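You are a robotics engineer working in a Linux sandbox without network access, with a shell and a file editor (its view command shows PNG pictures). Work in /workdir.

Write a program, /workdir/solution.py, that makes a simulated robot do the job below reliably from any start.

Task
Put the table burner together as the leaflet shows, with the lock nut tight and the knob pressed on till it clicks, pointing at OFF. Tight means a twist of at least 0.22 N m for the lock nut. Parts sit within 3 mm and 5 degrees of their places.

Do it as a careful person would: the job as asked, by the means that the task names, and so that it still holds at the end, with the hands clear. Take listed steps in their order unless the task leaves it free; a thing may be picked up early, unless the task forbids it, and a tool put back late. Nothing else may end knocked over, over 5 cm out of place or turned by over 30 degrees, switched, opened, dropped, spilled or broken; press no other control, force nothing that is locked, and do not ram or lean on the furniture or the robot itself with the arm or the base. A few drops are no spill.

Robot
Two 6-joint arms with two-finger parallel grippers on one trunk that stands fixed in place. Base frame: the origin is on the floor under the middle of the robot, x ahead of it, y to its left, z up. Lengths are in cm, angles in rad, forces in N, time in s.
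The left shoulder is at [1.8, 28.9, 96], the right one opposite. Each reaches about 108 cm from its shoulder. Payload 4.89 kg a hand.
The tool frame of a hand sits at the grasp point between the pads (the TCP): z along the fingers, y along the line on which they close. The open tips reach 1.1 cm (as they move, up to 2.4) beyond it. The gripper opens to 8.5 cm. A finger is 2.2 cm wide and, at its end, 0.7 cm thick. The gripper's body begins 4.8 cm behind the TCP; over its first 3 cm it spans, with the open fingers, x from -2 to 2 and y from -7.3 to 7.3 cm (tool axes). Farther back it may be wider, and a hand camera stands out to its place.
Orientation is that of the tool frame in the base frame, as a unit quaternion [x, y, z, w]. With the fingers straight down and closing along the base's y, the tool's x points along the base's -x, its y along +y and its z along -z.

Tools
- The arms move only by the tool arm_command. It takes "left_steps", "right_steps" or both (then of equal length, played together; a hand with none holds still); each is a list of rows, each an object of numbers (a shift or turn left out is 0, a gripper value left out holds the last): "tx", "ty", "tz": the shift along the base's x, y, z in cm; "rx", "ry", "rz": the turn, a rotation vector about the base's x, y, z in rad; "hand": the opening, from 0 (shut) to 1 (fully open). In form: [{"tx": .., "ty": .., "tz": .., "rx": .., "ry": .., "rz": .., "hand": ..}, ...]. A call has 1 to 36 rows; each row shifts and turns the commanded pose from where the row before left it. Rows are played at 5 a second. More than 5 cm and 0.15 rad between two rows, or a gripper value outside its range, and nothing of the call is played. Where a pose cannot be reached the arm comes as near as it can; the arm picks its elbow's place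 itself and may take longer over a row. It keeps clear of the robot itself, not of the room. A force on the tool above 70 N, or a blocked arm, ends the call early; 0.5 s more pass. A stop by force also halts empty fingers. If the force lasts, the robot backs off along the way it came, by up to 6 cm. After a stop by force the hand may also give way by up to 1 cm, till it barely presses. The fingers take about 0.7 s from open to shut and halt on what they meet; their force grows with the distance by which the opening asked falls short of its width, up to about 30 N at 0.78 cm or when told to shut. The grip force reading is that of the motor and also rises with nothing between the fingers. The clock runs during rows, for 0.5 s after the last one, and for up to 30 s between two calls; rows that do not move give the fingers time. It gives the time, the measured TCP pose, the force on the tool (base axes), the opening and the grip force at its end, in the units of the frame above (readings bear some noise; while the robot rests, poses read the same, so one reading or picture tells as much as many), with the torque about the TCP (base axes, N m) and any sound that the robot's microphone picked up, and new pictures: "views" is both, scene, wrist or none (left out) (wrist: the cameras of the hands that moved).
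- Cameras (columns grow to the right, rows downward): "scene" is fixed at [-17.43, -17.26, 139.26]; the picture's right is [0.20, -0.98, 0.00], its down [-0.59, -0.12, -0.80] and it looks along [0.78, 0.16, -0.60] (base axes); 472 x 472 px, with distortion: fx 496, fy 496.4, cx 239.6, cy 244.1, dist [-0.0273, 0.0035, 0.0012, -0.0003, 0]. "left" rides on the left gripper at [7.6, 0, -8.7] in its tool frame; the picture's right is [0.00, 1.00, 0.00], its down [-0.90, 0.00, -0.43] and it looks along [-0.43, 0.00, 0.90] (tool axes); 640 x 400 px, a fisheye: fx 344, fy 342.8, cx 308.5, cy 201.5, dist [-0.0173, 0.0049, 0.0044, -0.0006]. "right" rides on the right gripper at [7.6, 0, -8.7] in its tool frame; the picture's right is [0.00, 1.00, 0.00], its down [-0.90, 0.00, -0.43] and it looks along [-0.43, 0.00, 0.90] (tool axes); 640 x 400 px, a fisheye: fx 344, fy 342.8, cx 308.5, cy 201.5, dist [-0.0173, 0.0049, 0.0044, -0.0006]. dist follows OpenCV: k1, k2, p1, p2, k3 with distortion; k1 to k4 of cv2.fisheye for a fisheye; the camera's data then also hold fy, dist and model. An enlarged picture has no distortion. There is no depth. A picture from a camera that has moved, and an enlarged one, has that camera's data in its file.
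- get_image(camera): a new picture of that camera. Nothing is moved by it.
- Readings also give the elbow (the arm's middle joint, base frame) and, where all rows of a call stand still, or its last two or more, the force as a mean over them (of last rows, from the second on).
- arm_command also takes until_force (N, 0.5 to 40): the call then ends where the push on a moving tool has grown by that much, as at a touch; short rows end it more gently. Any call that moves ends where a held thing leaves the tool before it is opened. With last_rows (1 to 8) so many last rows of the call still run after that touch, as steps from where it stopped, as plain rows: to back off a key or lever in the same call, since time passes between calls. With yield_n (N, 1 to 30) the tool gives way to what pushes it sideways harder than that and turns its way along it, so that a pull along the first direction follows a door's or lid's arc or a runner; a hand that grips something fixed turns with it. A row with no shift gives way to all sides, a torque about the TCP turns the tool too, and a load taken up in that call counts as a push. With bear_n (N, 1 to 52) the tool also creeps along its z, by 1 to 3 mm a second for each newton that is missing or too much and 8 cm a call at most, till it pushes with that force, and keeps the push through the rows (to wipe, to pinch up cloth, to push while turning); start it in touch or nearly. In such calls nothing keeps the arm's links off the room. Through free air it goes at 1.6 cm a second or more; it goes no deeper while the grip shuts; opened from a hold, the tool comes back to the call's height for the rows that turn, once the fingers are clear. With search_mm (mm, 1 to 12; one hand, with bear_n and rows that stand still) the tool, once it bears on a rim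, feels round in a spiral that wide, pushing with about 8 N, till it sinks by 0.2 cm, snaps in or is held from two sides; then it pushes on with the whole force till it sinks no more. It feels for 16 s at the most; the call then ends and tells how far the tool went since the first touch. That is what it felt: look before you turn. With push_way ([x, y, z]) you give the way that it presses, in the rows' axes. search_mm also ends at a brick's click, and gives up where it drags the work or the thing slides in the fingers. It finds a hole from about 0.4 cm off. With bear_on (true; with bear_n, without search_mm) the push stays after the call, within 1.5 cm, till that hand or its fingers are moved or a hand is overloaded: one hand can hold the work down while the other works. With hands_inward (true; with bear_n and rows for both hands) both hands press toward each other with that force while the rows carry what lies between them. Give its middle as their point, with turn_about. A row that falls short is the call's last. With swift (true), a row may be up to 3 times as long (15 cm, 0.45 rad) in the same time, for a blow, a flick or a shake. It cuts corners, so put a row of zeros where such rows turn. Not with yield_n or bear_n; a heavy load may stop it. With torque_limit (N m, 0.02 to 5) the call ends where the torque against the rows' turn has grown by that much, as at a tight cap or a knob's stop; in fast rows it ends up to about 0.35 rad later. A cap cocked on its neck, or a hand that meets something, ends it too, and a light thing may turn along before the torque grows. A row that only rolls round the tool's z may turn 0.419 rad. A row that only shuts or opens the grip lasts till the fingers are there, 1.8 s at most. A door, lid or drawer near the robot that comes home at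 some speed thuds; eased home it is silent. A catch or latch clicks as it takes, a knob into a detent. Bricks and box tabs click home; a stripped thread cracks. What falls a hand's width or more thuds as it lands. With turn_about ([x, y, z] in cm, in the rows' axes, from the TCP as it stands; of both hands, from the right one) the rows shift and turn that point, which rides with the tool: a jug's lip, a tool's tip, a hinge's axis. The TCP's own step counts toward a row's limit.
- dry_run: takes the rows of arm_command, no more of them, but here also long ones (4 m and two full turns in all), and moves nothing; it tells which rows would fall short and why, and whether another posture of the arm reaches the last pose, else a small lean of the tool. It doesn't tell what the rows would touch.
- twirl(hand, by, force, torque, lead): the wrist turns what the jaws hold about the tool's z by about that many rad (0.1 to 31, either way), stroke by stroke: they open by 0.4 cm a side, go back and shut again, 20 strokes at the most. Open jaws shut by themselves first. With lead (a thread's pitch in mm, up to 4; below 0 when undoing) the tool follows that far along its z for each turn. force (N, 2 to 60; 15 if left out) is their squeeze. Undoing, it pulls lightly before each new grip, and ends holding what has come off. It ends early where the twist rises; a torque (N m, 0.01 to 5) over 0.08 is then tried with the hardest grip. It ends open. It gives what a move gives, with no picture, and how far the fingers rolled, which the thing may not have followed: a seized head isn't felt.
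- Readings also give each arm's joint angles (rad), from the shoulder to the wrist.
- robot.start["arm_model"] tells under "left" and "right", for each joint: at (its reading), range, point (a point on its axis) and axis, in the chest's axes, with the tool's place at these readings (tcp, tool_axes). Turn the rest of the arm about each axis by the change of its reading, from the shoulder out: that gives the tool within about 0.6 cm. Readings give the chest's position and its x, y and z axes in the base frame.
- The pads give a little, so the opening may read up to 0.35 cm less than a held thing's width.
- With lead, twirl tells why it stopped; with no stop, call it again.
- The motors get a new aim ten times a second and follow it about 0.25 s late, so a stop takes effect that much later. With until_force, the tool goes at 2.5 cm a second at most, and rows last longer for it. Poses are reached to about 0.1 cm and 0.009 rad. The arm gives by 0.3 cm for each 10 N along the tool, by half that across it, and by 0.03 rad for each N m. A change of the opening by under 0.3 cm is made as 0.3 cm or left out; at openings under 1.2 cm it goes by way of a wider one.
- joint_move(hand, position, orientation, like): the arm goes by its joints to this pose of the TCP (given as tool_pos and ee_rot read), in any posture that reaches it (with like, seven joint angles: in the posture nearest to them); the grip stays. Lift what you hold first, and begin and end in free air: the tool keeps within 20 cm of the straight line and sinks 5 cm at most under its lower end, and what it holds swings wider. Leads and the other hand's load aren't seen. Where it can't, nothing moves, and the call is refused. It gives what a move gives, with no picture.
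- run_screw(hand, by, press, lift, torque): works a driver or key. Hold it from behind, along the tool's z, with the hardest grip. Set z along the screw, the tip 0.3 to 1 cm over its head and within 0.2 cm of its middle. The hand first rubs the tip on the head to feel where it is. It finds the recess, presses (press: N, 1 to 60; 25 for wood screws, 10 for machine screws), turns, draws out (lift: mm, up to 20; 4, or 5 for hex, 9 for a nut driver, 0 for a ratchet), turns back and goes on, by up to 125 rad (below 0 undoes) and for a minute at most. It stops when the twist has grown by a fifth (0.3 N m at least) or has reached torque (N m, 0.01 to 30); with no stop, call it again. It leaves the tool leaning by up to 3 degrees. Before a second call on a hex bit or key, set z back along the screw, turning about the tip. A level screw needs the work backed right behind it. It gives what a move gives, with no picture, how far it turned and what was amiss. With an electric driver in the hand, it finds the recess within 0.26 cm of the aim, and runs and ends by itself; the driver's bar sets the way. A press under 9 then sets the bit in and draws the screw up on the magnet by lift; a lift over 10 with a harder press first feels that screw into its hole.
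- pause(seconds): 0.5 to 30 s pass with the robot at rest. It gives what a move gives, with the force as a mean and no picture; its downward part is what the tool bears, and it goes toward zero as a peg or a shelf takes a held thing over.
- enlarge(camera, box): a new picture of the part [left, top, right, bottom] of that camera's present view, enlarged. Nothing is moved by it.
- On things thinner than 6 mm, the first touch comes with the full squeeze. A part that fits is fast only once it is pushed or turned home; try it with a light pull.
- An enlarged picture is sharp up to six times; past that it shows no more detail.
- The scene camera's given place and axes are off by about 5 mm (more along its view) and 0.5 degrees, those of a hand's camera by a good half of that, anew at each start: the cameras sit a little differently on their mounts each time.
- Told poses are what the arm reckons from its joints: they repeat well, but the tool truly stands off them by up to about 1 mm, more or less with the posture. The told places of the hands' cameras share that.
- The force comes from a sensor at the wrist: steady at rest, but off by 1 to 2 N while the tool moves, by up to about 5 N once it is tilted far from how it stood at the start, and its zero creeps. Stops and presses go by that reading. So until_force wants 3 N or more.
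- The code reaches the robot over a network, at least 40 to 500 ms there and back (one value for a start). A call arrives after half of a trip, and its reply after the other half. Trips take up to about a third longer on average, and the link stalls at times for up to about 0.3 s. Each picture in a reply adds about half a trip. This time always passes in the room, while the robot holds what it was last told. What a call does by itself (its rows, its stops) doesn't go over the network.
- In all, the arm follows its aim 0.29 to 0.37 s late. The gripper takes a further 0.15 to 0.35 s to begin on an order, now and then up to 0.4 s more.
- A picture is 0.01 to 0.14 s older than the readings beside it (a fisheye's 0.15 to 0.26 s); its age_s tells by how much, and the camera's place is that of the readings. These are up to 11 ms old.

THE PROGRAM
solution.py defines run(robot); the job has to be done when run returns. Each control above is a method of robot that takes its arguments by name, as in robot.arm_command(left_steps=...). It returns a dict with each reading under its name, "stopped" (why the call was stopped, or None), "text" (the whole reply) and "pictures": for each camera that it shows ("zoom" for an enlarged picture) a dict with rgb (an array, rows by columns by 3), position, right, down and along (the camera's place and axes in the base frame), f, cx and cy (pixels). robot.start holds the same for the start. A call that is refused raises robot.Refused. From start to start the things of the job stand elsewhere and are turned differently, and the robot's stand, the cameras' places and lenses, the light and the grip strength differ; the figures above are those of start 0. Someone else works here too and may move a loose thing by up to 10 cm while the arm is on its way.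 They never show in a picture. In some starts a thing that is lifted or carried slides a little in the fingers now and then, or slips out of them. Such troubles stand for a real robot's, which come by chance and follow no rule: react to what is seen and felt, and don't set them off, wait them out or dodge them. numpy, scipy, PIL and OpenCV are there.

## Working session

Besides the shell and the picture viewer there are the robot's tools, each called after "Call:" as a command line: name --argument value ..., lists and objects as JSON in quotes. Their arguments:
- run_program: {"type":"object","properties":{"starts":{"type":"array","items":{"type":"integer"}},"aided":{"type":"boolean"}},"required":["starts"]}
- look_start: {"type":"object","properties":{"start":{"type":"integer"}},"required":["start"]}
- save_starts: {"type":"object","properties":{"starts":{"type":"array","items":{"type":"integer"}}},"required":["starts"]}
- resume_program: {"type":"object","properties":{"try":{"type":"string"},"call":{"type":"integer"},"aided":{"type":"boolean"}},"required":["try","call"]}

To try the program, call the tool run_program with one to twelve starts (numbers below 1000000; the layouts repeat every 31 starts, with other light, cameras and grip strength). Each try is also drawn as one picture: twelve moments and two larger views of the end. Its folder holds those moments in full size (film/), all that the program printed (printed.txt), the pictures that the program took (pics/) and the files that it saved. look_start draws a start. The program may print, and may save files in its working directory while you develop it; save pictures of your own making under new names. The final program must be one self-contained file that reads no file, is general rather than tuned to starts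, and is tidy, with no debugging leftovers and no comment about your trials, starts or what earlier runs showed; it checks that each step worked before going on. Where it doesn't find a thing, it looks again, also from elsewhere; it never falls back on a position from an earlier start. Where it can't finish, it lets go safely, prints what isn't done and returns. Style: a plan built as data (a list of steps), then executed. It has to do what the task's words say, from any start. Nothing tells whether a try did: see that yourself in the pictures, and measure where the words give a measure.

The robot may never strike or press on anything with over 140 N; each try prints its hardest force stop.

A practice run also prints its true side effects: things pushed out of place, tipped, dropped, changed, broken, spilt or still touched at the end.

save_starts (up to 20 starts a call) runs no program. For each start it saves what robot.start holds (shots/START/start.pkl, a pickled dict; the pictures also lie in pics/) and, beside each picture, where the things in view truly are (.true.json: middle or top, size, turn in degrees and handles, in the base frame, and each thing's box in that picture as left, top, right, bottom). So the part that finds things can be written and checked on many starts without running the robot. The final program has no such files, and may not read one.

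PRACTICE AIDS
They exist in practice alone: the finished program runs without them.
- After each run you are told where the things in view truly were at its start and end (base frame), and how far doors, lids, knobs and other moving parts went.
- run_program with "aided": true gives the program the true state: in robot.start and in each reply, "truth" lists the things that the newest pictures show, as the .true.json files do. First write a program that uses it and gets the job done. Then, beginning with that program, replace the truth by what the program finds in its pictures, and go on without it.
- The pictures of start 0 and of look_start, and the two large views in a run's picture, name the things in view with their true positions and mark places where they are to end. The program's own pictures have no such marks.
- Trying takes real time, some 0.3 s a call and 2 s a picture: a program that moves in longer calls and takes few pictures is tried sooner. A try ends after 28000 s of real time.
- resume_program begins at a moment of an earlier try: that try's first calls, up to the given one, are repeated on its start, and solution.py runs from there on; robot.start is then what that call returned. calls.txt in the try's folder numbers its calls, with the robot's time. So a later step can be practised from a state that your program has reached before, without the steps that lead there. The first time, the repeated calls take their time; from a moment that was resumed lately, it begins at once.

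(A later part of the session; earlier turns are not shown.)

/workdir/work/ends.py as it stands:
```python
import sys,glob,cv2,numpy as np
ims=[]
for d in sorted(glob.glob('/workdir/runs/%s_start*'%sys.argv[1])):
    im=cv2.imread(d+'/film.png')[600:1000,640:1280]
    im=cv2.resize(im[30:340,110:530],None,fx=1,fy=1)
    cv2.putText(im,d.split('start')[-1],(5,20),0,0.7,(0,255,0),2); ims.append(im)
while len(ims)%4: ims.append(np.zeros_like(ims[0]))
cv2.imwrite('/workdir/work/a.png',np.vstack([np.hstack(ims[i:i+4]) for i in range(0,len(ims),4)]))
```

Call:
run_program --starts '[1039,1040,1041,1042,1043,1044,1045,1046,1047,1048,1049,1050]'

```text
start 1039: the program ran to its end; ended at 754 s after 314 calls; force stops 0; side effects: none; picture: runs/032_start1039/film.png
truly, at the start (base frame, cm): burner body middle [58.0, -5.0, 78.8], turned 1.0 degrees; pan support middle [89.9, -5.2, 78.1], turned 173.0 degrees; pan support middle [90.4, -0.8, 78.1], turned 173.0 degrees; pan support middle [90.9, 3.5, 78.1], turned 173.0 degrees; pan support middle [91.4, 7.9, 78.1], turned 173.0 degrees; drip dish middle [35.3, 0.8, 74.7], turned 4.0 degrees; burner base middle [28.3, -15.4, 75.0], turned 0.0 degrees; small flame crown middle [73.5, -23.2, 75.0], turned -7.0 degrees; small enamel disc middle [83.4, -19.9, 74.7], turned 6.0 degrees; large flame crown middle [77.6, 4.4, 75.0], turned 6.0 degrees; enamel ring middle [77.3, -9.2, 74.7], turned 0.0 degrees; lock nut middle [39.9, -13.4, 74.6], turned 10.0 degrees; gas knob middle [40.4, -22.1, 75.1], turned 16.0 degrees; leaflet middle [66.6, 24.4, 87.3], turned 2.0 degrees
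truly, at the end (base frame, cm): burner body middle [58.0, -5.0, 78.8], turned 1.0 degrees; pan support middle [63.7, -9.3, 83.6], turned -44.0 degrees; pan support middle [63.5, 2.0, 83.6], turned 46.0 degrees; pan support middle [52.4, -9.4, 83.6], turned -134.0 degrees; pan support middle [52.2, 1.8, 83.6], turned 136.0 degrees; drip dish middle [58.0, -3.7, 80.7], turned 6.0 degrees; burner base middle [57.9, -3.8, 81.8], turned 0.0 degrees; small flame crown middle [58.0, -3.8, 83.5], turned -7.0 degrees; small enamel disc middle [58.0, -3.8, 84.6], turned 9.0 degrees; large flame crown middle [58.0, -3.8, 83.1], turned 6.0 degrees; enamel ring middle [58.0, -3.7, 84.3], turned 2.0 degrees; lock nut middle [57.9, -3.7, 81.9], turned -8.0 degrees; gas knob middle [58.2, -16.5, 81.4], turned 0.0 degrees; leaflet middle [66.6, 24.4, 87.3], turned 2.0 degrees
The enamel ring: a move was stopped in row 7 (right hand): the held thing left the tool; the commanded pose is now the measured one

start 1040: the program ran to its end; ended at 759 s after 317 calls; force stops 0; side effects: none; picture: runs/032_start1040/film.png
truly, at the start (base frame, cm): burner body middle [57.3, -7.4, 78.8], turned 2.0 degrees; pan support middle [92.3, -16.4, 78.1], turned -179.0 degrees; pan support middle [92.2, -12.0, 78.1], turned -179.0 degrees; pan support middle [92.2, -7.6, 78.1], turned -179.0 degrees; pan support middle [92.1, -3.2, 78.1], turned -179.0 degrees; drip dish middle [34.4, 1.5, 74.7], turned -5.0 degrees; burner base middle [30.3, -15.8, 75.0], turned -11.0 degrees; small flame crown middle [73.7, -22.0, 75.0], turned -20.0 degrees; small enamel disc middle [81.7, -20.2, 74.7], turned 27.0 degrees; large flame crown middle [77.7, 4.3, 75.0], turned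 1.0 degrees; enamel ring middle [79.5, -9.4, 74.7], turned 8.0 degrees; lock nut middle [40.7, -14.6, 74.6], turned 3.0 degrees; gas knob middle [40.2, -19.5, 75.1], turned 0.0 degrees; leaflet middle [56.8, 26.5, 87.3], turned -11.0 degrees
truly, at the end (base frame, cm): burner body middle [57.3, -7.4, 78.8], turned 2.0 degrees; pan support middle [63.0, -11.7, 83.6], turned -43.0 degrees; pan support middle [62.7, -0.4, 83.6], turned 47.0 degrees; pan support middle [51.8, -12.0, 83.6], turned -133.0 degrees; pan support middle [51.4, -0.7, 83.6], turned 137.0 degrees; drip dish middle [57.2, -6.2, 80.7], turned -6.0 degrees; burner base middle [57.3, -6.2, 81.8], turned -11.0 degrees; small flame crown middle [57.2, -6.2, 83.5], turned -19.0 degrees; small enamel disc middle [57.2, -6.3, 84.6], turned 33.0 degrees; large flame crown middle [57.3, -6.1, 83.1], turned 1.0 degrees; enamel ring middle [57.2, -6.1, 84.3], turned 8.0 degrees; lock nut middle [57.2, -6.2, 81.9], turned -61.0 degrees; gas knob middle [57.6, -19.0, 81.4], turned 1.0 degrees; leaflet middle [56.8, 26.5, 87.3], turned -11.0 degrees
The lock nut: a move was stopped in row 4 (right hand): the held thing left the tool; the commanded pose is now the measured one

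start 1041: the program ran to its end; ended at 749 s after 300 calls; force stops 0; side effects: none; picture: runs/032_start1041/film.png
truly, at the start (base frame, cm): burner body middle [58.0, -7.0, 78.8], turned 1.0 degrees; pan support middle [90.2, -7.1, 78.1], turned 171.0 degrees; pan support middle [90.9, -2.7, 78.1], turned 171.0 degrees; pan support middle [91.5, 1.6, 78.1], turned 171.0 degrees; pan support middle [92.2, 6.0, 78.1], turned 171.0 degrees; drip dish middle [31.7, 9.2, 74.7], turned -11.0 degrees; burner base middle [29.9, -15.3, 75.0], turned -12.0 degrees; small flame crown middle [75.1, -20.3, 75.0], turned -9.0 degrees; small enamel disc middle [85.5, -20.3, 74.7], turned -17.0 degrees; large flame crown middle [77.0, 4.7, 75.0], turned 1.0 degrees; enamel ring middle [77.3, -9.2, 74.7], turned 0.0 degrees; lock nut middle [39.3, -4.5, 74.6], turned 23.0 degrees; gas knob middle [41.9, -21.2, 75.1], turned -16.0 degrees; leaflet middle [67.0, 24.5, 87.3], turned -2.0 degrees; drying block middle [89.9, -0.3, 75.2], turned -9.0 degrees
truly, at the end (base frame, cm): burner body middle [58.0, -7.0, 78.8], turned 1.0 degrees; pan support middle [63.7, -11.3, 83.6], turned -43.0 degrees; pan support middle [63.4, 0.0, 83.6], turned 46.0 degrees; pan support middle [52.5, -11.6, 83.6], turned -134.0 degrees; pan support middle [52.2, -0.3, 83.6], turned 136.0 degrees; drip dish middle [57.9, -5.8, 80.7], turned -9.0 degrees; burner base middle [57.9, -5.8, 81.8], turned -12.0 degrees; small flame crown middle [57.9, -5.8, 83.5], turned -9.0 degrees; small enamel disc middle [58.0, -5.9, 84.6], turned -14.0 degrees; large flame crown middle [58.0, -5.8, 83.1], turned 0.0 degrees; enamel ring middle [57.9, -5.7, 84.3], turned 0.0 degrees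; lock nut middle [58.0, -5.8, 81.9], turned 8.0 degrees; gas knob middle [58.3, -18.6, 81.4], turned 1.0 degrees; leaflet middle [67.0, 24.5, 87.3], turned -2.0 degrees

start 1042: the program ran to its end; ended at 737 s after 306 calls; force stops 0; side effects: none; picture: runs/032_start1042/film.png
truly, at the start (base frame, cm): burner body middle [56.4, -4.1, 78.8], turned -5.0 degrees; pan support middle [90.2, -3.8, 78.1], turned 177.0 degrees; pan support middle [90.4, 0.6, 78.1], turned 177.0 degrees; pan support middle [90.6, 5.0, 78.1], turned 177.0 degrees; pan support middle [90.8, 9.4, 78.1], turned 177.0 degrees; drip dish middle [33.1, 1.2, 74.7], turned 4.0 degrees; burner base middle [27.6, -19.6, 75.0], turned 3.0 degrees; small flame crown middle [74.1, -20.6, 75.0], turned -15.0 degrees; small enamel disc middle [89.0, -10.8, 74.7], turned -20.0 degrees; large flame crown middle [77.5, 5.6, 75.0], turned 6.0 degrees; enamel ring middle [77.3, -9.2, 74.7], turned 0.0 degrees; lock nut middle [37.1, -14.6, 74.6], turned -4.0 degrees; gas knob middle [36.7, -19.9, 75.1], turned -8.0 degrees; leaflet middle [54.3, 27.3, 87.3], turned -8.0 degrees
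truly, at the end (base frame, cm): burner body middle [56.4, -4.1, 78.8], turned -5.0 degrees; pan support middle [61.6, -9.0, 83.6], turned -50.0 degrees; pan support middle [62.5, 2.3, 83.6], turned 40.0 degrees; pan support middle [50.4, -8.0, 83.6], turned -140.0 degrees; pan support middle [51.3, 3.2, 83.6], turned 130.0 degrees; drip dish middle [56.5, -2.9, 80.7], turned 5.0 degrees; burner base middle [56.4, -2.8, 81.8], turned 3.0 degrees; small flame crown middle [56.5, -2.9, 83.5], turned -16.0 degrees; small enamel disc middle [56.5, -3.0, 84.6], turned -64.0 degrees; large flame crown middle [56.5, -2.7, 83.1], turned 4.0 degrees; enamel ring middle [56.5, -2.7, 84.3], turned -1.0 degrees; lock nut middle [56.5, -2.9, 81.9], turned -65.0 degrees; gas knob middle [55.4, -15.6, 81.4], turned -5.0 degrees; leaflet middle [54.3, 27.3, 87.3], turned -8.0 degrees

start 1043: the program ran to its end; ended at 740 s after 325 calls; force stops 0; side effects: none; picture: runs/032_start1043/film.png
truly, at the start (base frame, cm): burner body middle [57.0, -3.7, 78.8], turned 1.0 degrees; pan support middle [90.2, -9.0, 78.1], turned 168.0 degrees; pan support middle [91.1, -4.7, 78.1], turned 168.0 degrees; pan support middle [92.0, -0.4, 78.1], turned 168.0 degrees; pan support middle [93.0, 3.9, 78.1], turned 168.0 degrees; drip dish middle [33.8, 2.8, 74.7], turned 13.0 degrees; burner base middle [29.5, -16.9, 75.0], turned -20.0 degrees; small flame crown middle [68.4, -22.6, 75.0], turned 4.0 degrees; small enamel disc middle [79.6, -21.1, 74.7], turned 24.0 degrees; large flame crown middle [76.3, 5.5, 75.0], turned -3.0 degrees; enamel ring middle [77.2, -10.0, 74.7], turned 0.0 degrees; lock nut middle [40.7, -11.8, 74.6], turned -2.0 degrees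; gas knob middle [41.5, -22.4, 75.1], turned 7.0 degrees; leaflet middle [64.1, 25.2, 87.3], turned 1.0 degrees
truly, at the end (base frame, cm): burner body middle [57.0, -3.7, 78.8], turned 1.0 degrees; pan support middle [62.7, -8.0, 83.6], turned -44.0 degrees; pan support middle [62.5, 3.3, 83.6], turned 46.0 degrees; pan support middle [51.4, -8.1, 83.6], turned -134.0 degrees; pan support middle [51.3, 3.1, 83.6], turned 136.0 degrees; drip dish middle [57.0, -2.4, 80.7], turned 10.0 degrees; burner base middle [57.0, -2.5, 81.8], turned -19.0 degrees; small flame crown middle [57.0, -2.5, 83.5], turned 49.0 degrees; small enamel disc middle [57.0, -2.6, 84.6], turned 25.0 degrees; large flame crown middle [56.9, -2.5, 83.1], turned -3.0 degrees; enamel ring middle [56.9, -2.5, 84.3], turned 0.0 degrees; lock nut middle [57.0, -2.5, 81.9], turned -17.0 degrees; gas knob middle [57.1, -15.3, 81.4], turned 0.0 degrees; leaflet middle [64.1, 25.2, 87.3], turned 1.0 degrees
The pan support: it does not sit well in the fingers

start 1044: the program ran to its end; ended at 722 s after 301 calls; force stops 0; side effects: none; picture: runs/032_start1044/film.png
truly, at the start (base frame, cm): burner body middle [55.5, -4.6, 78.8], turned 0.0 degrees; pan support middle [91.8, -8.0, 78.1], turned -179.0 degrees; pan support middle [91.7, -3.6, 78.1], turned -179.0 degrees; pan support middle [91.6, 0.8, 78.1], turned -179.0 degrees; pan support middle [91.6, 5.2, 78.1], turned -179.0 degrees; drip dish middle [32.9, 5.3, 74.7], turned -8.0 degrees; burner base middle [29.7, -16.8, 75.0], turned 16.0 degrees; small flame crown middle [74.4, -20.5, 75.0], turned 9.0 degrees; small enamel disc middle [80.9, -21.5, 74.7], turned 0.0 degrees; large flame crown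 middle [77.9, 4.4, 75.0], turned -7.0 degrees; enamel ring middle [77.3, -9.2, 74.7], turned 0.0 degrees; lock nut middle [40.2, -14.2, 74.6], turned -8.0 degrees; gas knob middle [40.2, -19.8, 75.1], turned 0.0 degrees; leaflet middle [59.2, 28.2, 87.3], turned 6.0 degrees
truly, at the end (base frame, cm): burner body middle [55.5, -4.6, 78.8], turned 0.0 degrees; pan support middle [61.1, -9.0, 83.6], turned -45.0 degrees; pan support middle [61.2, 2.2, 83.6], turned 45.0 degrees; pan support middle [49.9, -9.0, 83.6], turned -135.0 degrees; pan support middle [49.9, 2.3, 83.6], turned 135.0 degrees; drip dish middle [55.4, -3.3, 80.7], turned -9.0 degrees; burner base middle [55.5, -3.3, 81.8], turned 17.0 degrees; small flame crown middle [55.5, -3.4, 83.5], turned 8.0 degrees; small enamel disc middle [55.5, -3.5, 84.6], turned 0.0 degrees; large flame crown middle [55.5, -3.3, 83.1], turned -24.0 degrees; enamel ring middle [55.5, -3.3, 84.3], turned 0.0 degrees; lock nut middle [55.5, -3.4, 81.9], turned -26.0 degrees; gas knob middle [55.4, -16.2, 81.4], turned -2.0 degrees; leaflet middle [59.2, 28.2, 87.3], turned 6.0 degrees

start 1045: the program ran to its end; ended at 871 s after 321 calls; force stops 0; side effects: none; picture: runs/032_start1045/film.png
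truly, at the start (base frame, cm): burner body middle [57.0, -5.0, 78.8], turned -1.0 degrees; pan support middle [90.5, -17.9, 78.1], turned 177.0 degrees; pan support middle [90.7, -13.5, 78.1], turned 177.0 degrees; pan support middle [91.0, -9.1, 78.1], turned 177.0 degrees; pan support middle [91.2, -4.7, 78.1], turned 177.0 degrees; drip dish middle [32.3, 2.5, 74.7], turned 10.0 degrees; burner base middle [29.5, -17.3, 75.0], turned 13.0 degrees; small flame crown middle [74.5, -22.3, 75.0], turned 0.0 degrees; small enamel disc middle [80.3, -20.5, 74.7], turned -4.0 degrees; large flame crown middle [78.3, 6.5, 75.0], turned -1.0 degrees; enamel ring middle [77.5, -9.3, 74.7], turned -2.0 degrees; lock nut middle [40.9, -14.5, 74.6], turned -4.0 degrees; gas knob middle [39.2, -21.1, 75.1], turned 1.0 degrees; leaflet middle [64.7, 25.8, 87.3], turned 5.0 degrees; drying block middle [89.5, -11.2, 75.2], turned -3.0 degrees
truly, at the end (base frame, cm): burner body middle [57.0, -5.0, 78.8], turned -1.0 degrees; pan support middle [62.5, -9.5, 83.7], turned -46.0 degrees; pan support middle [62.8, 1.9, 83.7], turned 42.0 degrees; pan support middle [51.2, -9.3, 83.6], turned -136.0 degrees; pan support middle [51.5, 2.0, 83.6], turned 134.0 degrees; drip dish middle [57.0, -3.8, 80.7], turned 9.0 degrees; burner base middle [57.0, -3.7, 81.8], turned 14.0 degrees; small flame crown middle [57.0, -3.8, 83.5], turned -7.0 degrees; small enamel disc middle [57.0, -3.9, 84.6], turned -11.0 degrees; large flame crown middle [57.0, -3.8, 83.1], turned 15.0 degrees; enamel ring middle [57.0, -3.7, 84.3], turned -2.0 degrees; lock nut middle [57.0, -3.8, 81.9], turned -19.0 degrees; gas knob middle [56.7, -16.6, 81.4], turned -1.0 degrees; leaflet middle [64.7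, 25.8, 87.3], turned 5.0 degrees
The large flame crown: it is not where it was
The large flame crown: a move was stopped in row 5 (right hand): the held thing left the tool; the commanded pose is now the measured one

start 1046: the program ran to its end; ended at 763 s after 298 calls; force stops 0; side effects: none; picture: runs/032_start1046/film.png
truly, at the start (base frame, cm): burner body middle [56.4, -4.8, 78.8], turned -5.0 degrees; pan support middle [90.5, -5.6, 78.1], turned -177.0 degrees; pan support middle [90.3, -1.2, 78.1], turned -177.0 degrees; pan support middle [90.1, 3.2, 78.1], turned -177.0 degrees; pan support middle [89.9, 7.6, 78.1], turned -177.0 degrees; drip dish middle [32.5, 5.2, 74.7], turned -2.0 degrees; burner base middle [31.2, -19.9, 75.0], turned -1.0 degrees; small flame crown middle [73.7, -19.1, 75.0], turned 2.0 degrees; small enamel disc middle [82.8, -22.8, 74.7], turned 3.0 degrees; large flame crown middle [77.3, 5.2, 75.0], turned 0.0 degrees; enamel ring middle [76.8, -8.3, 74.7], turned 4.0 degrees; lock nut middle [39.3, -9.3, 74.6], turned 14.0 degrees; gas knob middle [30.4, -8.0, 75.1], turned 27.0 degrees; leaflet middle [65.0, 27.2, 87.3], turned 4.0 degrees
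truly, at the end (base frame, cm): burner body middle [56.4, -4.8, 78.8], turned -5.0 degrees; pan support middle [61.6, -9.6, 83.6], turned -50.0 degrees; pan support middle [62.6, 1.6, 83.6], turned 40.0 degrees; pan support middle [50.4, -8.6, 83.6], turned -140.0 degrees; pan support middle [51.3, 2.6, 83.6], turned 130.0 degrees; drip dish middle [56.5, -3.5, 80.7], turned -3.0 degrees; burner base middle [56.5, -3.5, 81.8], turned -3.0 degrees; small flame crown middle [56.5, -3.6, 83.5], turned 8.0 degrees; small enamel disc middle [56.5, -3.6, 84.6], turned 5.0 degrees; large flame crown middle [56.5, -3.5, 83.1], turned -15.0 degrees; enamel ring middle [56.5, -3.5, 84.3], turned 4.0 degrees; lock nut middle [56.5, -3.5, 81.9], turned 1.0 degrees; gas knob middle [55.4, -16.3, 81.4], turned -6.0 degrees; leaflet middle [65.0, 27.2, 87.3], turned 4.0 degrees

start 1047: the program ran to its end; ended at 880 s after 314 calls; force stops 0; side effects: none; picture: runs/032_start1047/film.png
truly, at the start (base frame, cm): burner body middle [57.6, -8.6, 78.8], turned 0.0 degrees; pan support middle [89.9, -4.0, 78.1], turned 169.0 degrees; pan support middle [90.7, 0.3, 78.1], turned 169.0 degrees; pan support middle [91.5, 4.6, 78.1], turned 169.0 degrees; pan support middle [92.4, 8.9, 78.1], turned 169.0 degrees; drip dish middle [30.3, 6.7, 74.7], turned 0.0 degrees; burner base middle [29.2, -16.6, 75.0], turned 16.0 degrees; small flame crown middle [74.2, -19.8, 75.0], turned -15.0 degrees; small enamel disc middle [86.8, -15.3, 74.7], turned -2.0 degrees; large flame crown middle [77.3, 5.2, 75.0], turned 0.0 degrees; enamel ring middle [77.3, -9.2, 74.7], turned 0.0 degrees; lock nut middle [34.7, -5.6, 74.6], turned 20.0 degrees; gas knob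 middle [39.8, -20.6, 75.1], turned 0.0 degrees; leaflet middle [64.9, 27.4, 87.3], turned -9.0 degrees
truly, at the end (base frame, cm): burner body middle [57.6, -8.6, 78.8], turned 0.0 degrees; pan support middle [63.2, -13.0, 83.6], turned -45.0 degrees; pan support middle [63.2, -1.7, 83.7], turned 45.0 degrees; pan support middle [52.0, -13.1, 83.7], turned -135.0 degrees; pan support middle [51.9, -1.8, 83.6], turned 135.0 degrees; drip dish middle [57.6, -7.5, 80.7], turned 0.0 degrees; burner base middle [57.6, -7.3, 81.8], turned 12.0 degrees; small flame crown middle [57.6, -7.4, 83.5], turned -16.0 degrees; small enamel disc middle [57.6, -7.5, 84.6], turned -2.0 degrees; large flame crown middle [57.6, -7.4, 83.1], turned 1.0 degrees; enamel ring middle [57.6, -7.3, 84.3], turned 0.0 degrees; lock nut middle [57.6, -7.4, 81.9], turned 1.0 degrees; gas knob middle [57.6, -20.2, 81.4], turned -2.0 degrees; leaflet middle [64.9, 27.4, 87.3], turned -9.0 degrees

start 1048: the program ran to its end; ended at 520 s after 185 calls; force stops 0; side effects: gr crown small on the floor; picture: runs/032_start1048/film.png
truly, at the start (base frame, cm): burner body middle [55.9, -4.4, 78.8], turned 0.0 degrees; pan support middle [89.6, -13.2, 78.1], turned 165.0 degrees; pan support middle [90.7, -8.9, 78.1], turned 165.0 degrees; pan support middle [91.8, -4.7, 78.1], turned 165.0 degrees; pan support middle [93.0, -0.4, 78.1], turned 165.0 degrees; drip dish middle [31.8, 5.4, 74.7], turned -12.0 degrees; burner base middle [30.8, -17.7, 75.0], turned -9.0 degrees; small flame crown middle [74.8, -20.0, 75.0], turned -14.0 degrees; small enamel disc middle [86.8, -19.9, 74.7], turned 13.0 degrees; large flame crown middle [76.9, 5.1, 75.0], turned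 9.0 degrees; enamel ring middle [75.5, -9.6, 74.7], turned -7.0 degrees; lock nut middle [39.8, -8.1, 74.6], turned -9.0 degrees; gas knob middle [40.2, -19.8, 75.1], turned 0.0 degrees; leaflet middle [57.5, 27.6, 87.3], turned -3.0 degrees; drying block middle [90.0, -6.5, 75.2], turned -15.0 degrees
truly, at the end (base frame, cm): burner body middle [55.8, -4.4, 78.8], turned 0.0 degrees; pan support middle [89.6, -13.2, 78.1], turned 165.0 degrees; pan support middle [90.7, -8.9, 78.1], turned 165.0 degrees; pan support middle [91.8, -4.7, 78.1], turned 165.0 degrees; pan support middle [93.0, -0.4, 78.1], turned 165.0 degrees; drip dish middle [55.8, -3.2, 80.7], turned -10.0 degrees; burner base middle [55.8, -3.1, 81.8], turned -10.0 degrees; small flame crown middle [-10.7, -111.4, 1.0], turned -80.0 degrees; small enamel disc middle [86.8, -19.9, 74.7], turned 13.0 degrees; large flame crown middle [76.9, 5.1, 75.0], turned 9.0 degrees; enamel ring middle [75.6, -9.6, 74.7], turned -8.0 degrees; lock nut middle [55.8, -3.1, 81.9], turned -32.0 degrees; gas knob middle [40.2, -19.8, 75.1], turned 0.0 degrees; leaflet middle [57.5, 27.6, 87.3], turned -3.0 degrees
The small flame crown: a move was stopped in row 10 (right hand): the held thing left the tool; the commanded pose is now the measured one
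Stopped, as the small flame crown is not to be seen. Not done: small flame crown, small enamel disc, large flame crown, enamel ring, gas knob, pan support, pan support, pan support, pan support.

start 1049: the program ran to its end; ended at 762 s after 323 calls; force stops 0; side effects: none; picture: runs/032_start1049/film.png
truly, at the start (base frame, cm): burner body middle [55.6, -5.6, 78.8], turned 1.0 degrees; pan support middle [90.9, -6.2, 78.1], turned 175.0 degrees; pan support middle [91.2, -1.8, 78.1], turned 175.0 degrees; pan support middle [91.6, 2.6, 78.1], turned 175.0 degrees; pan support middle [91.9, 6.9, 78.1], turned 175.0 degrees; drip dish middle [30.8, 6.9, 74.7], turned 0.0 degrees; burner base middle [29.3, -17.5, 75.0], turned 5.0 degrees; small flame crown middle [73.7, -23.0, 75.0], turned -2.0 degrees; small enamel disc middle [86.3, -19.1, 74.7], turned 2.0 degrees; large flame crown middle [76.4, 5.2, 75.0], turned -9.0 degrees; enamel ring middle [75.9, -8.9, 74.7], turned 3.0 degrees; lock nut middle [40.1, -8.7, 74.6], turned -2.0 degrees; gas knob middle [39.5, -22.5, 75.1], turned -9.0 degrees; leaflet middle [66.6, 26.2, 87.3], turned -4.0 degrees
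truly, at the end (base frame, cm): burner body middle [55.6, -5.6, 78.8], turned 1.0 degrees; pan support middle [61.4, -9.9, 83.6], turned -44.0 degrees; pan support middle [61.2, 1.4, 83.6], turned 46.0 degrees; pan support middle [50.0, -10.1, 83.6], turned -134.0 degrees; pan support middle [49.9, 1.2, 83.6], turned 136.0 degrees; drip dish middle [55.6, -4.4, 80.7], turned 0.0 degrees; burner base middle [55.7, -4.4, 81.8], turned 4.0 degrees; small flame crown middle [55.6, -4.4, 83.5], turned 0.0 degrees; small enamel disc middle [55.6, -4.5, 84.6], turned 3.0 degrees; large flame crown middle [55.6, -4.3, 83.1], turned -10.0 degrees; enamel ring middle [55.6, -4.3, 84.3], turned 3.0 degrees; lock nut middle [55.6, -4.4, 81.9], turned -20.0 degrees; gas knob middle [55.8, -17.2, 81.4], turned -1.0 degrees; leaflet middle [66.6, 26.2, 87.3], turned -4.0 degrees
The pan support: it does not sit well in the fingers

start 1050: the program ran to its end; ended at 798 s after 330 calls; force stops 0; side effects: none; picture: runs/032_start1050/film.png
truly, at the start (base frame, cm): burner body middle [56.1, -5.0, 78.8], turned 0.0 degrees; pan support middle [91.8, 2.5, 78.1], turned -175.0 degrees; pan support middle [91.5, 6.8, 78.1], turned -175.0 degrees; pan support middle [91.1, 11.2, 78.1], turned -175.0 degrees; pan support middle [90.7, 15.6, 78.1], turned -175.0 degrees; drip dish middle [31.2, 4.4, 74.7], turned 0.0 degrees; burner base middle [28.3, -18.7, 75.0], turned 9.0 degrees; small flame crown middle [74.4, -20.9, 75.0], turned -5.0 degrees; small enamel disc middle [84.3, -22.2, 74.7], turned -11.0 degrees; large flame crown middle [77.1, 5.6, 75.0], turned -5.0 degrees; enamel ring middle [78.5, -9.4, 74.7], turned -12.0 degrees; lock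 nut middle [41.1, -8.1, 74.6], turned 8.0 degrees; gas knob middle [40.6, -19.2, 75.1], turned -3.0 degrees; leaflet middle [73.6, 39.2, 81.6], turned 43.0 degrees; drying block middle [89.9, 8.9, 75.2], turned 5.0 degrees
truly, at the end (base frame, cm): burner body middle [56.1, -5.0, 78.8], turned 0.0 degrees; pan support middle [61.8, -9.3, 83.6], turned -45.0 degrees; pan support middle [61.8, 1.9, 83.6], turned 45.0 degrees; pan support middle [50.5, -9.3, 83.6], turned -135.0 degrees; pan support middle [50.5, 1.9, 83.6], turned 135.0 degrees; drip dish middle [56.2, -3.7, 80.7], turned 3.0 degrees; burner base middle [56.1, -3.7, 81.8], turned 9.0 degrees; small flame crown middle [56.1, -3.8, 83.5], turned -6.0 degrees; small enamel disc middle [56.1, -3.8, 84.6], turned -10.0 degrees; large flame crown middle [56.2, -3.7, 83.1], turned -5.0 degrees; enamel ring middle [56.2, -3.7, 84.3], turned -12.0 degrees; lock nut middle [56.1, -3.7, 81.9], turned 5.0 degrees; gas knob middle [56.2, -16.5, 81.4], turned -1.0 degrees
truly, parts that move: pizza box inner wall turns from 90 (shut) to 0 (open) degrees: 0 at the start, 0 to 0 on the way, 0 at the end
The lock nut: it is not where it was
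The large flame crown: a move was stopped in row 6 (right hand): the held thing left the tool; the commanded pose is now the measured one
```

```bash
cd /workdir && cp solution.py work/final_v2.py && rm -rf src_v6 && cp -r src src_v6 && python3 work/ends.py 032; ls runs/032_start1048 runs/032_start1048/film; cat runs/032_start1048/printed.txt; grep -n "" runs/032_start1048/calls.txt | sed -n 95,135p | cut -c1-260
```

```text
runs/032_start1048:
calls.txt
film
film.png
pics
printed.txt
solution.py

runs/032_start1048/film:
00_0s.png
01_19s.png
02_40s.png
03_60s.png
04_86s.png
05_104s.png
06_137s.png
07_165s.png
08_265s.png
09_389s.png
10_462s.png
11_520s.png
The small flame crown: a move was stopped in row 10 (right hand): the held thing left the tool; the commanded pose is now the measured one
Stopped, as the small flame crown is not to be seen. Not done: small flame crown, small enamel disc, large flame crown, enamel ring, gas knob, pan support, pan support, pan support, pan support.
95:95 185.4 s arm_command
96:96 187.2 s arm_command
97:97 189.5 s arm_command
98:98 191.3 s arm_command
99:99 192.8 s arm_command
100:100 194.8 s arm_command
101:101 264.7 s twirl
102:102 332.1 s twirl
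103:103 369.6 s twirl
104:104 371.6 s arm_command
105:105 375.1 s arm_command
106:106 375.2 s enlarge
107:107 378.7 s arm_command
108:108 378.8 s get_image
109:109 382.8 s arm_command
110:110 383.0 s enlarge
111:111 385.4 s arm_command
112:112 387.4 s arm_command
113:113 389.1 s arm_command
114:114 391.3 s arm_command
115:115 391.4 s enlarge
116:116 394.9 s arm_command
117:117 396.5 s arm_command
118:118 400.2 s arm_command
119:119 400.3 s get_image
120:120 402.4 s enlarge
121:121 403.3 s enlarge
122:122 404.3 s enlarge
123:123 405.2 s enlarge
124:124 408.3 s arm_command
125:125 408.4 s get_image
126:126 413.1 s arm_command
127:127 413.2 s enlarge
128:128 417.2 s arm_command
129:129 417.3 s enlarge
130:130 426.5 s arm_command
131:131 426.7 s enlarge
132:132 430.6 s arm_command
133:133 430.9 s enlarge
134:134 435.4 s arm_command
135:135 435.6 s enlarge
```

View /workdir/runs/032_start1048/film.png

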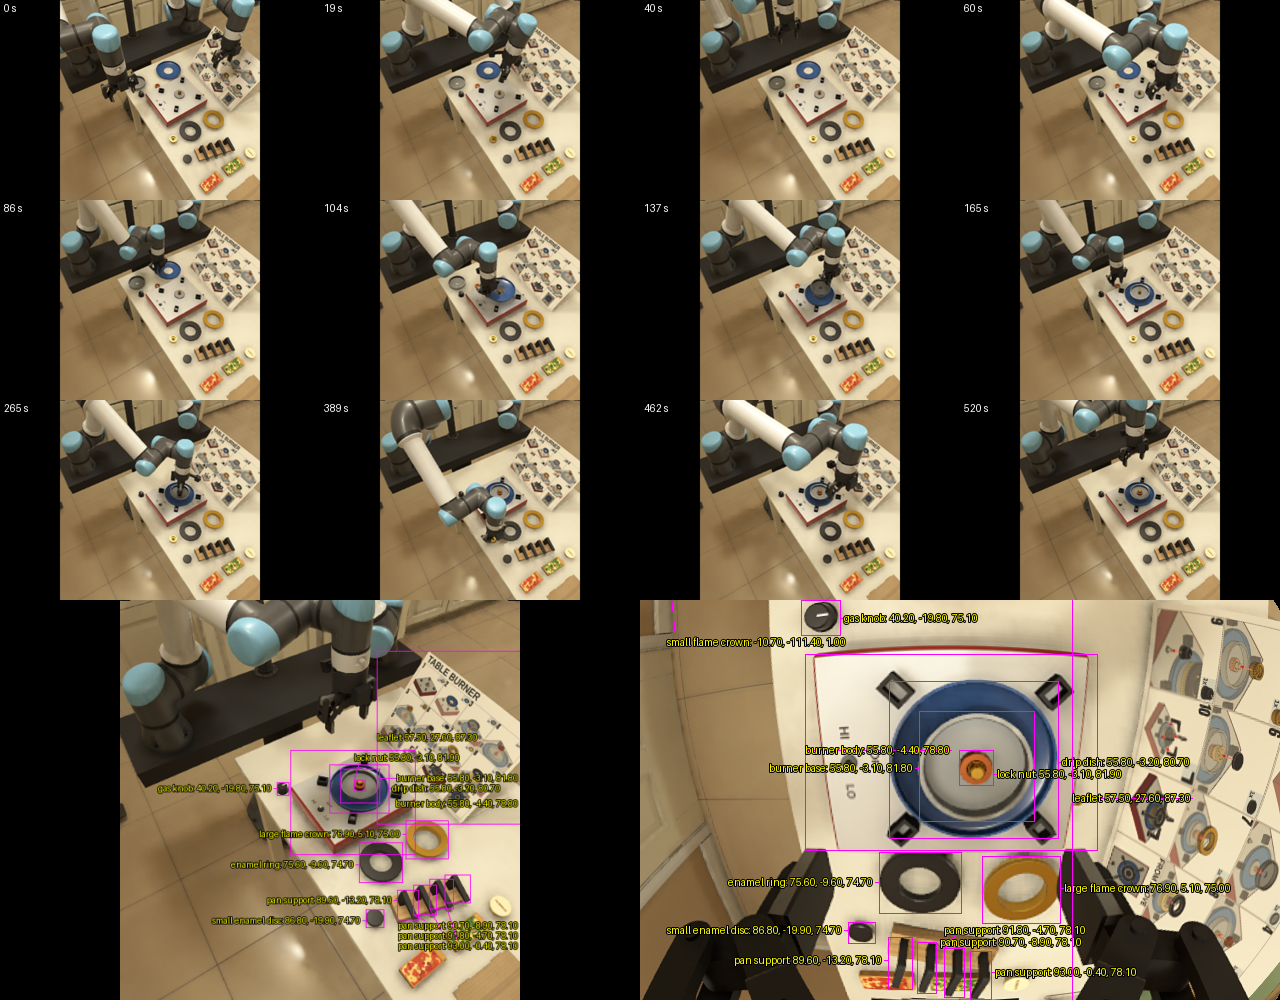

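View /workdir/work/a.png

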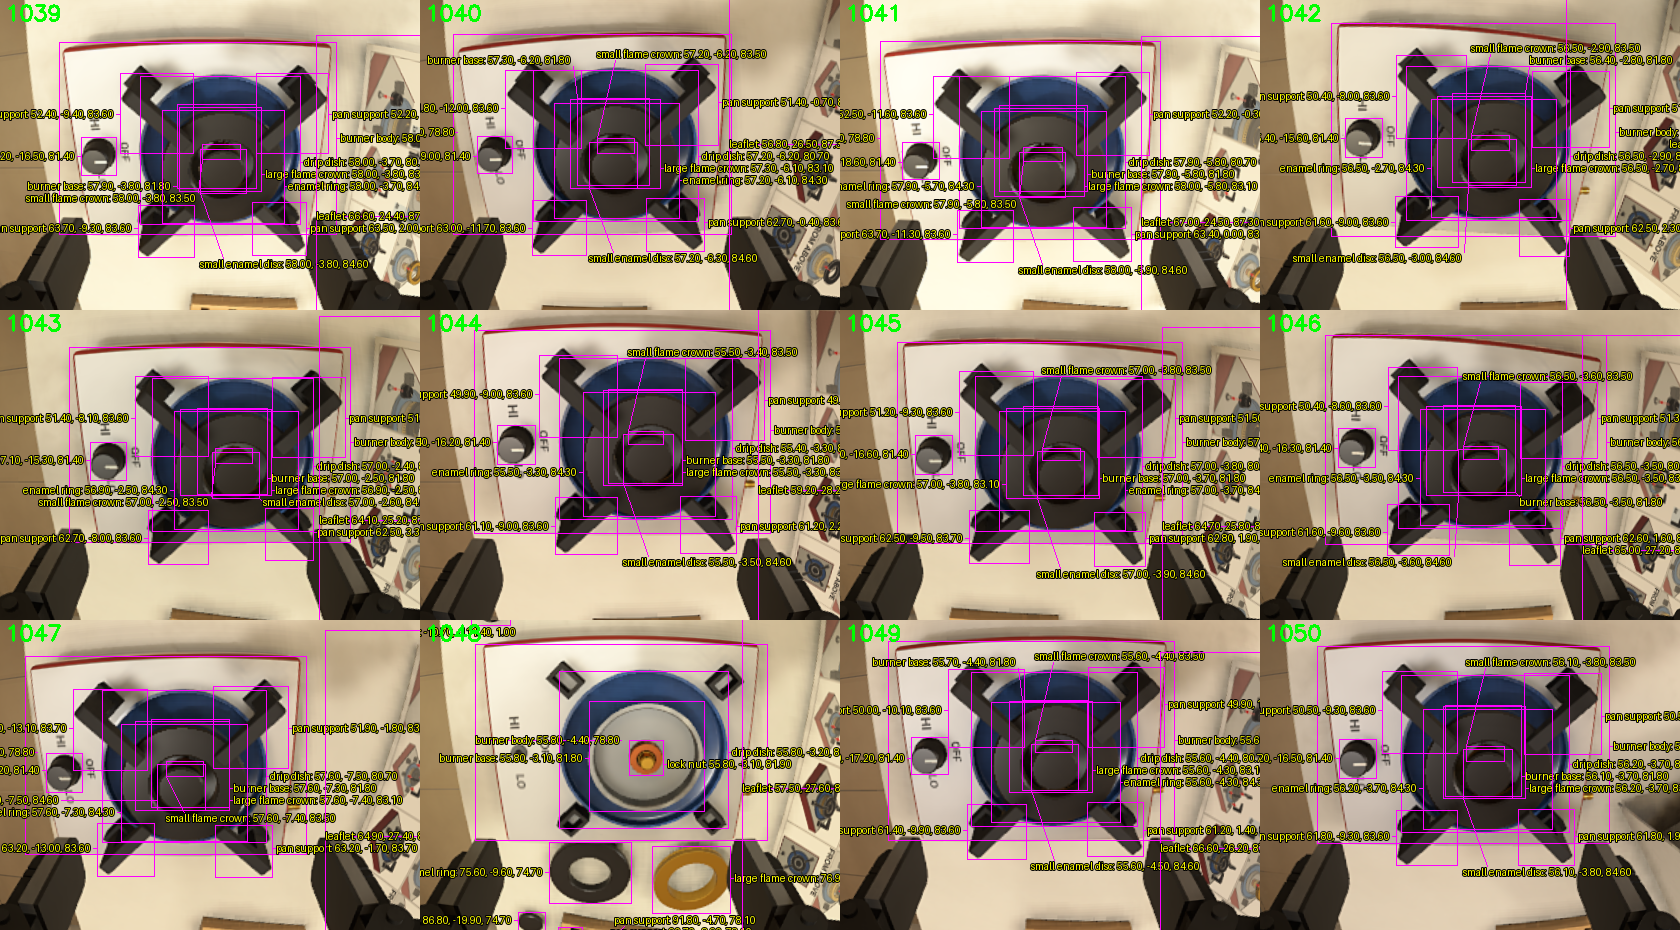

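```bash
cd /workdir && ls runs/032_start1048/pics | sed -n 1,400p | tr '\n' ' ' | cut -c1-3000; echo; cat work/ends.py; cat work/sh.sh; ls runs | grep "start30$\|start61$\|start92$\|start123$"; ls shots | tr '\n' ' '
```

```text
000_left.json 000_left.png 000_right.json 000_right.png 000_scene.json 000_scene.png 005_right.json 005_right.png 007_zoom.json 007_zoom.png 010_zoom.json 010_zoom.png 013_zoom.json 013_zoom.png 015_zoom.json 015_zoom.png 018_zoom.json 018_zoom.png 021_right.json 021_right.png 022_zoom.json 022_zoom.png 023_zoom.json 023_zoom.png 025_zoom.json 025_zoom.png 026_zoom.json 026_zoom.png 027_zoom.json 027_zoom.png 028_zoom.json 028_zoom.png 029_zoom.json 029_zoom.png 031_zoom.json 031_zoom.png 034_right.json 034_right.png 035_zoom.json 035_zoom.png 036_zoom.json 036_zoom.png 037_zoom.json 037_zoom.png 039_zoom.json 039_zoom.png 040_zoom.json 040_zoom.png 041_zoom.json 041_zoom.png 044_right.json 044_right.png 046_zoom.json 046_zoom.png 049_right.json 049_right.png 051_right.json 051_right.png 058_right.json 058_right.png 061_right.json 061_right.png 062_right.json 062_right.png 065_right.json 065_right.png 073_zoom.json 073_zoom.png 076_right.json 076_right.png 078_zoom.json 078_zoom.png 084_zoom.json 084_zoom.png 087_right.json 087_right.png 088_zoom.json 088_zoom.png 091_zoom.json 091_zoom.png 099_zoom.json 099_zoom.png 101_right.json 101_right.png 103_zoom.json 103_zoom.png 109_zoom.json 109_zoom.png 112_right.json 112_right.png 113_zoom.json 113_zoom.png 116_zoom.json 116_zoom.png 133_zoom.json 133_zoom.png 135_right.json 135_right.png 137_zoom.json 137_zoom.png 143_zoom.json 143_zoom.png 147_right.json 147_right.png 148_zoom.json 148_zoom.png 149_zoom.json 149_zoom.png 150_zoom.json 150_zoom.png 151_zoom.json 151_zoom.png 153_right.json 153_right.png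 156_zoom.json 156_zoom.png 158_zoom.json 158_zoom.png 160_zoom.json 160_zoom.png 162_zoom.json 162_zoom.png 165_zoom.json 165_zoom.png 167_zoom.json 167_zoom.png 169_right.json 169_right.png 171_right.json 171_right.png 172_zoom.json 172_zoom.png 173_zoom.json 173_zoom.png 174_zoom.json 174_zoom.png 175_zoom.json 175_zoom.png 176_zoom.json 176_zoom.png 177_zoom.json 177_zoom.png 178_zoom.json 178_zoom.png 181_right.json 181_right.png 182_zoom.json 182_zoom.png 183_zoom.json 183_zoom.png 184_zoom.json 184_zoom.png 185_zoom.json 185_zoom.png 186_zoom.json 186_zoom.png 187_zoom.json 187_zoom.png 188_zoom.json 188_zoom.png 189_zoom.json 189_zoom.png 190_zoom.json 190_zoom.png 191_zoom.json 191_zoom.png 192_zoom.json 192_zoom.png 193_zoom.json 193_zoom.png 194_zoom.json 194_zoom.png 195_zoom.json 195_zoom.png 197_right.json 197_right.png 200_right.json 200_right.png 202_right.json 202_right.png 203_zoom.json 203_zoom.png 204_zoom.json 204_zoom.png 205_zoom.json 205_zoom.png 206_zoom.json 206_zoom.png 207_zoom.json 207_zoom.png 208_zoom.json 208_zoom.png 210_right.json 210_right.png 211_zoom.json 211_zoom.png 212_zoom.json 212_zoom.png 214_right.json 214_right.png 217_zoom.json 217_zoom.png 

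import sys,glob,cv2,numpy as np
ims=[]
for d in sorted(glob.glob('/workdir/runs/%s_start*'%sys.argv[1])):
    im=cv2.imread(d+'/film.png')[600:1000,640:1280]
    im=cv2.resize(im[30:340,110:530],None,fx=1,fy=1)
    cv2.putText(im,d.split('start')[-1],(5,20),0,0.7,(0,255,0),2); ims.append(im)
while len(ims)%4: ims.append(np.zeros_like(ims[0]))
cv2.imwrite('/workdir/work/a.png',np.vstack([np.hstack(ims[i:i+4]) for i in range(0,len(ims),4)]))
#!/bin/sh
# sh.sh run from to : brief log
awk -F'[][ ]' -v a=$2 -v b=$3 '$2>=a && $2<=b' /workdir/runs/$1/log.txt | grep -v "${4:-arm_command\|twirl\|track body}" | sed 's/np.float64//g; s/np.True_/T/g; s/np.False_/F/g' | cut -c1-${5:-260}
004_start30
016_start30
0 1 10 11 12 123 13 14 15 16 17 18 19 2 20 21 22 23 24 25 26 27 28 29 3 30 31 4 43 45 5 56 58 6 61 7 76 8 89 9 92 
```

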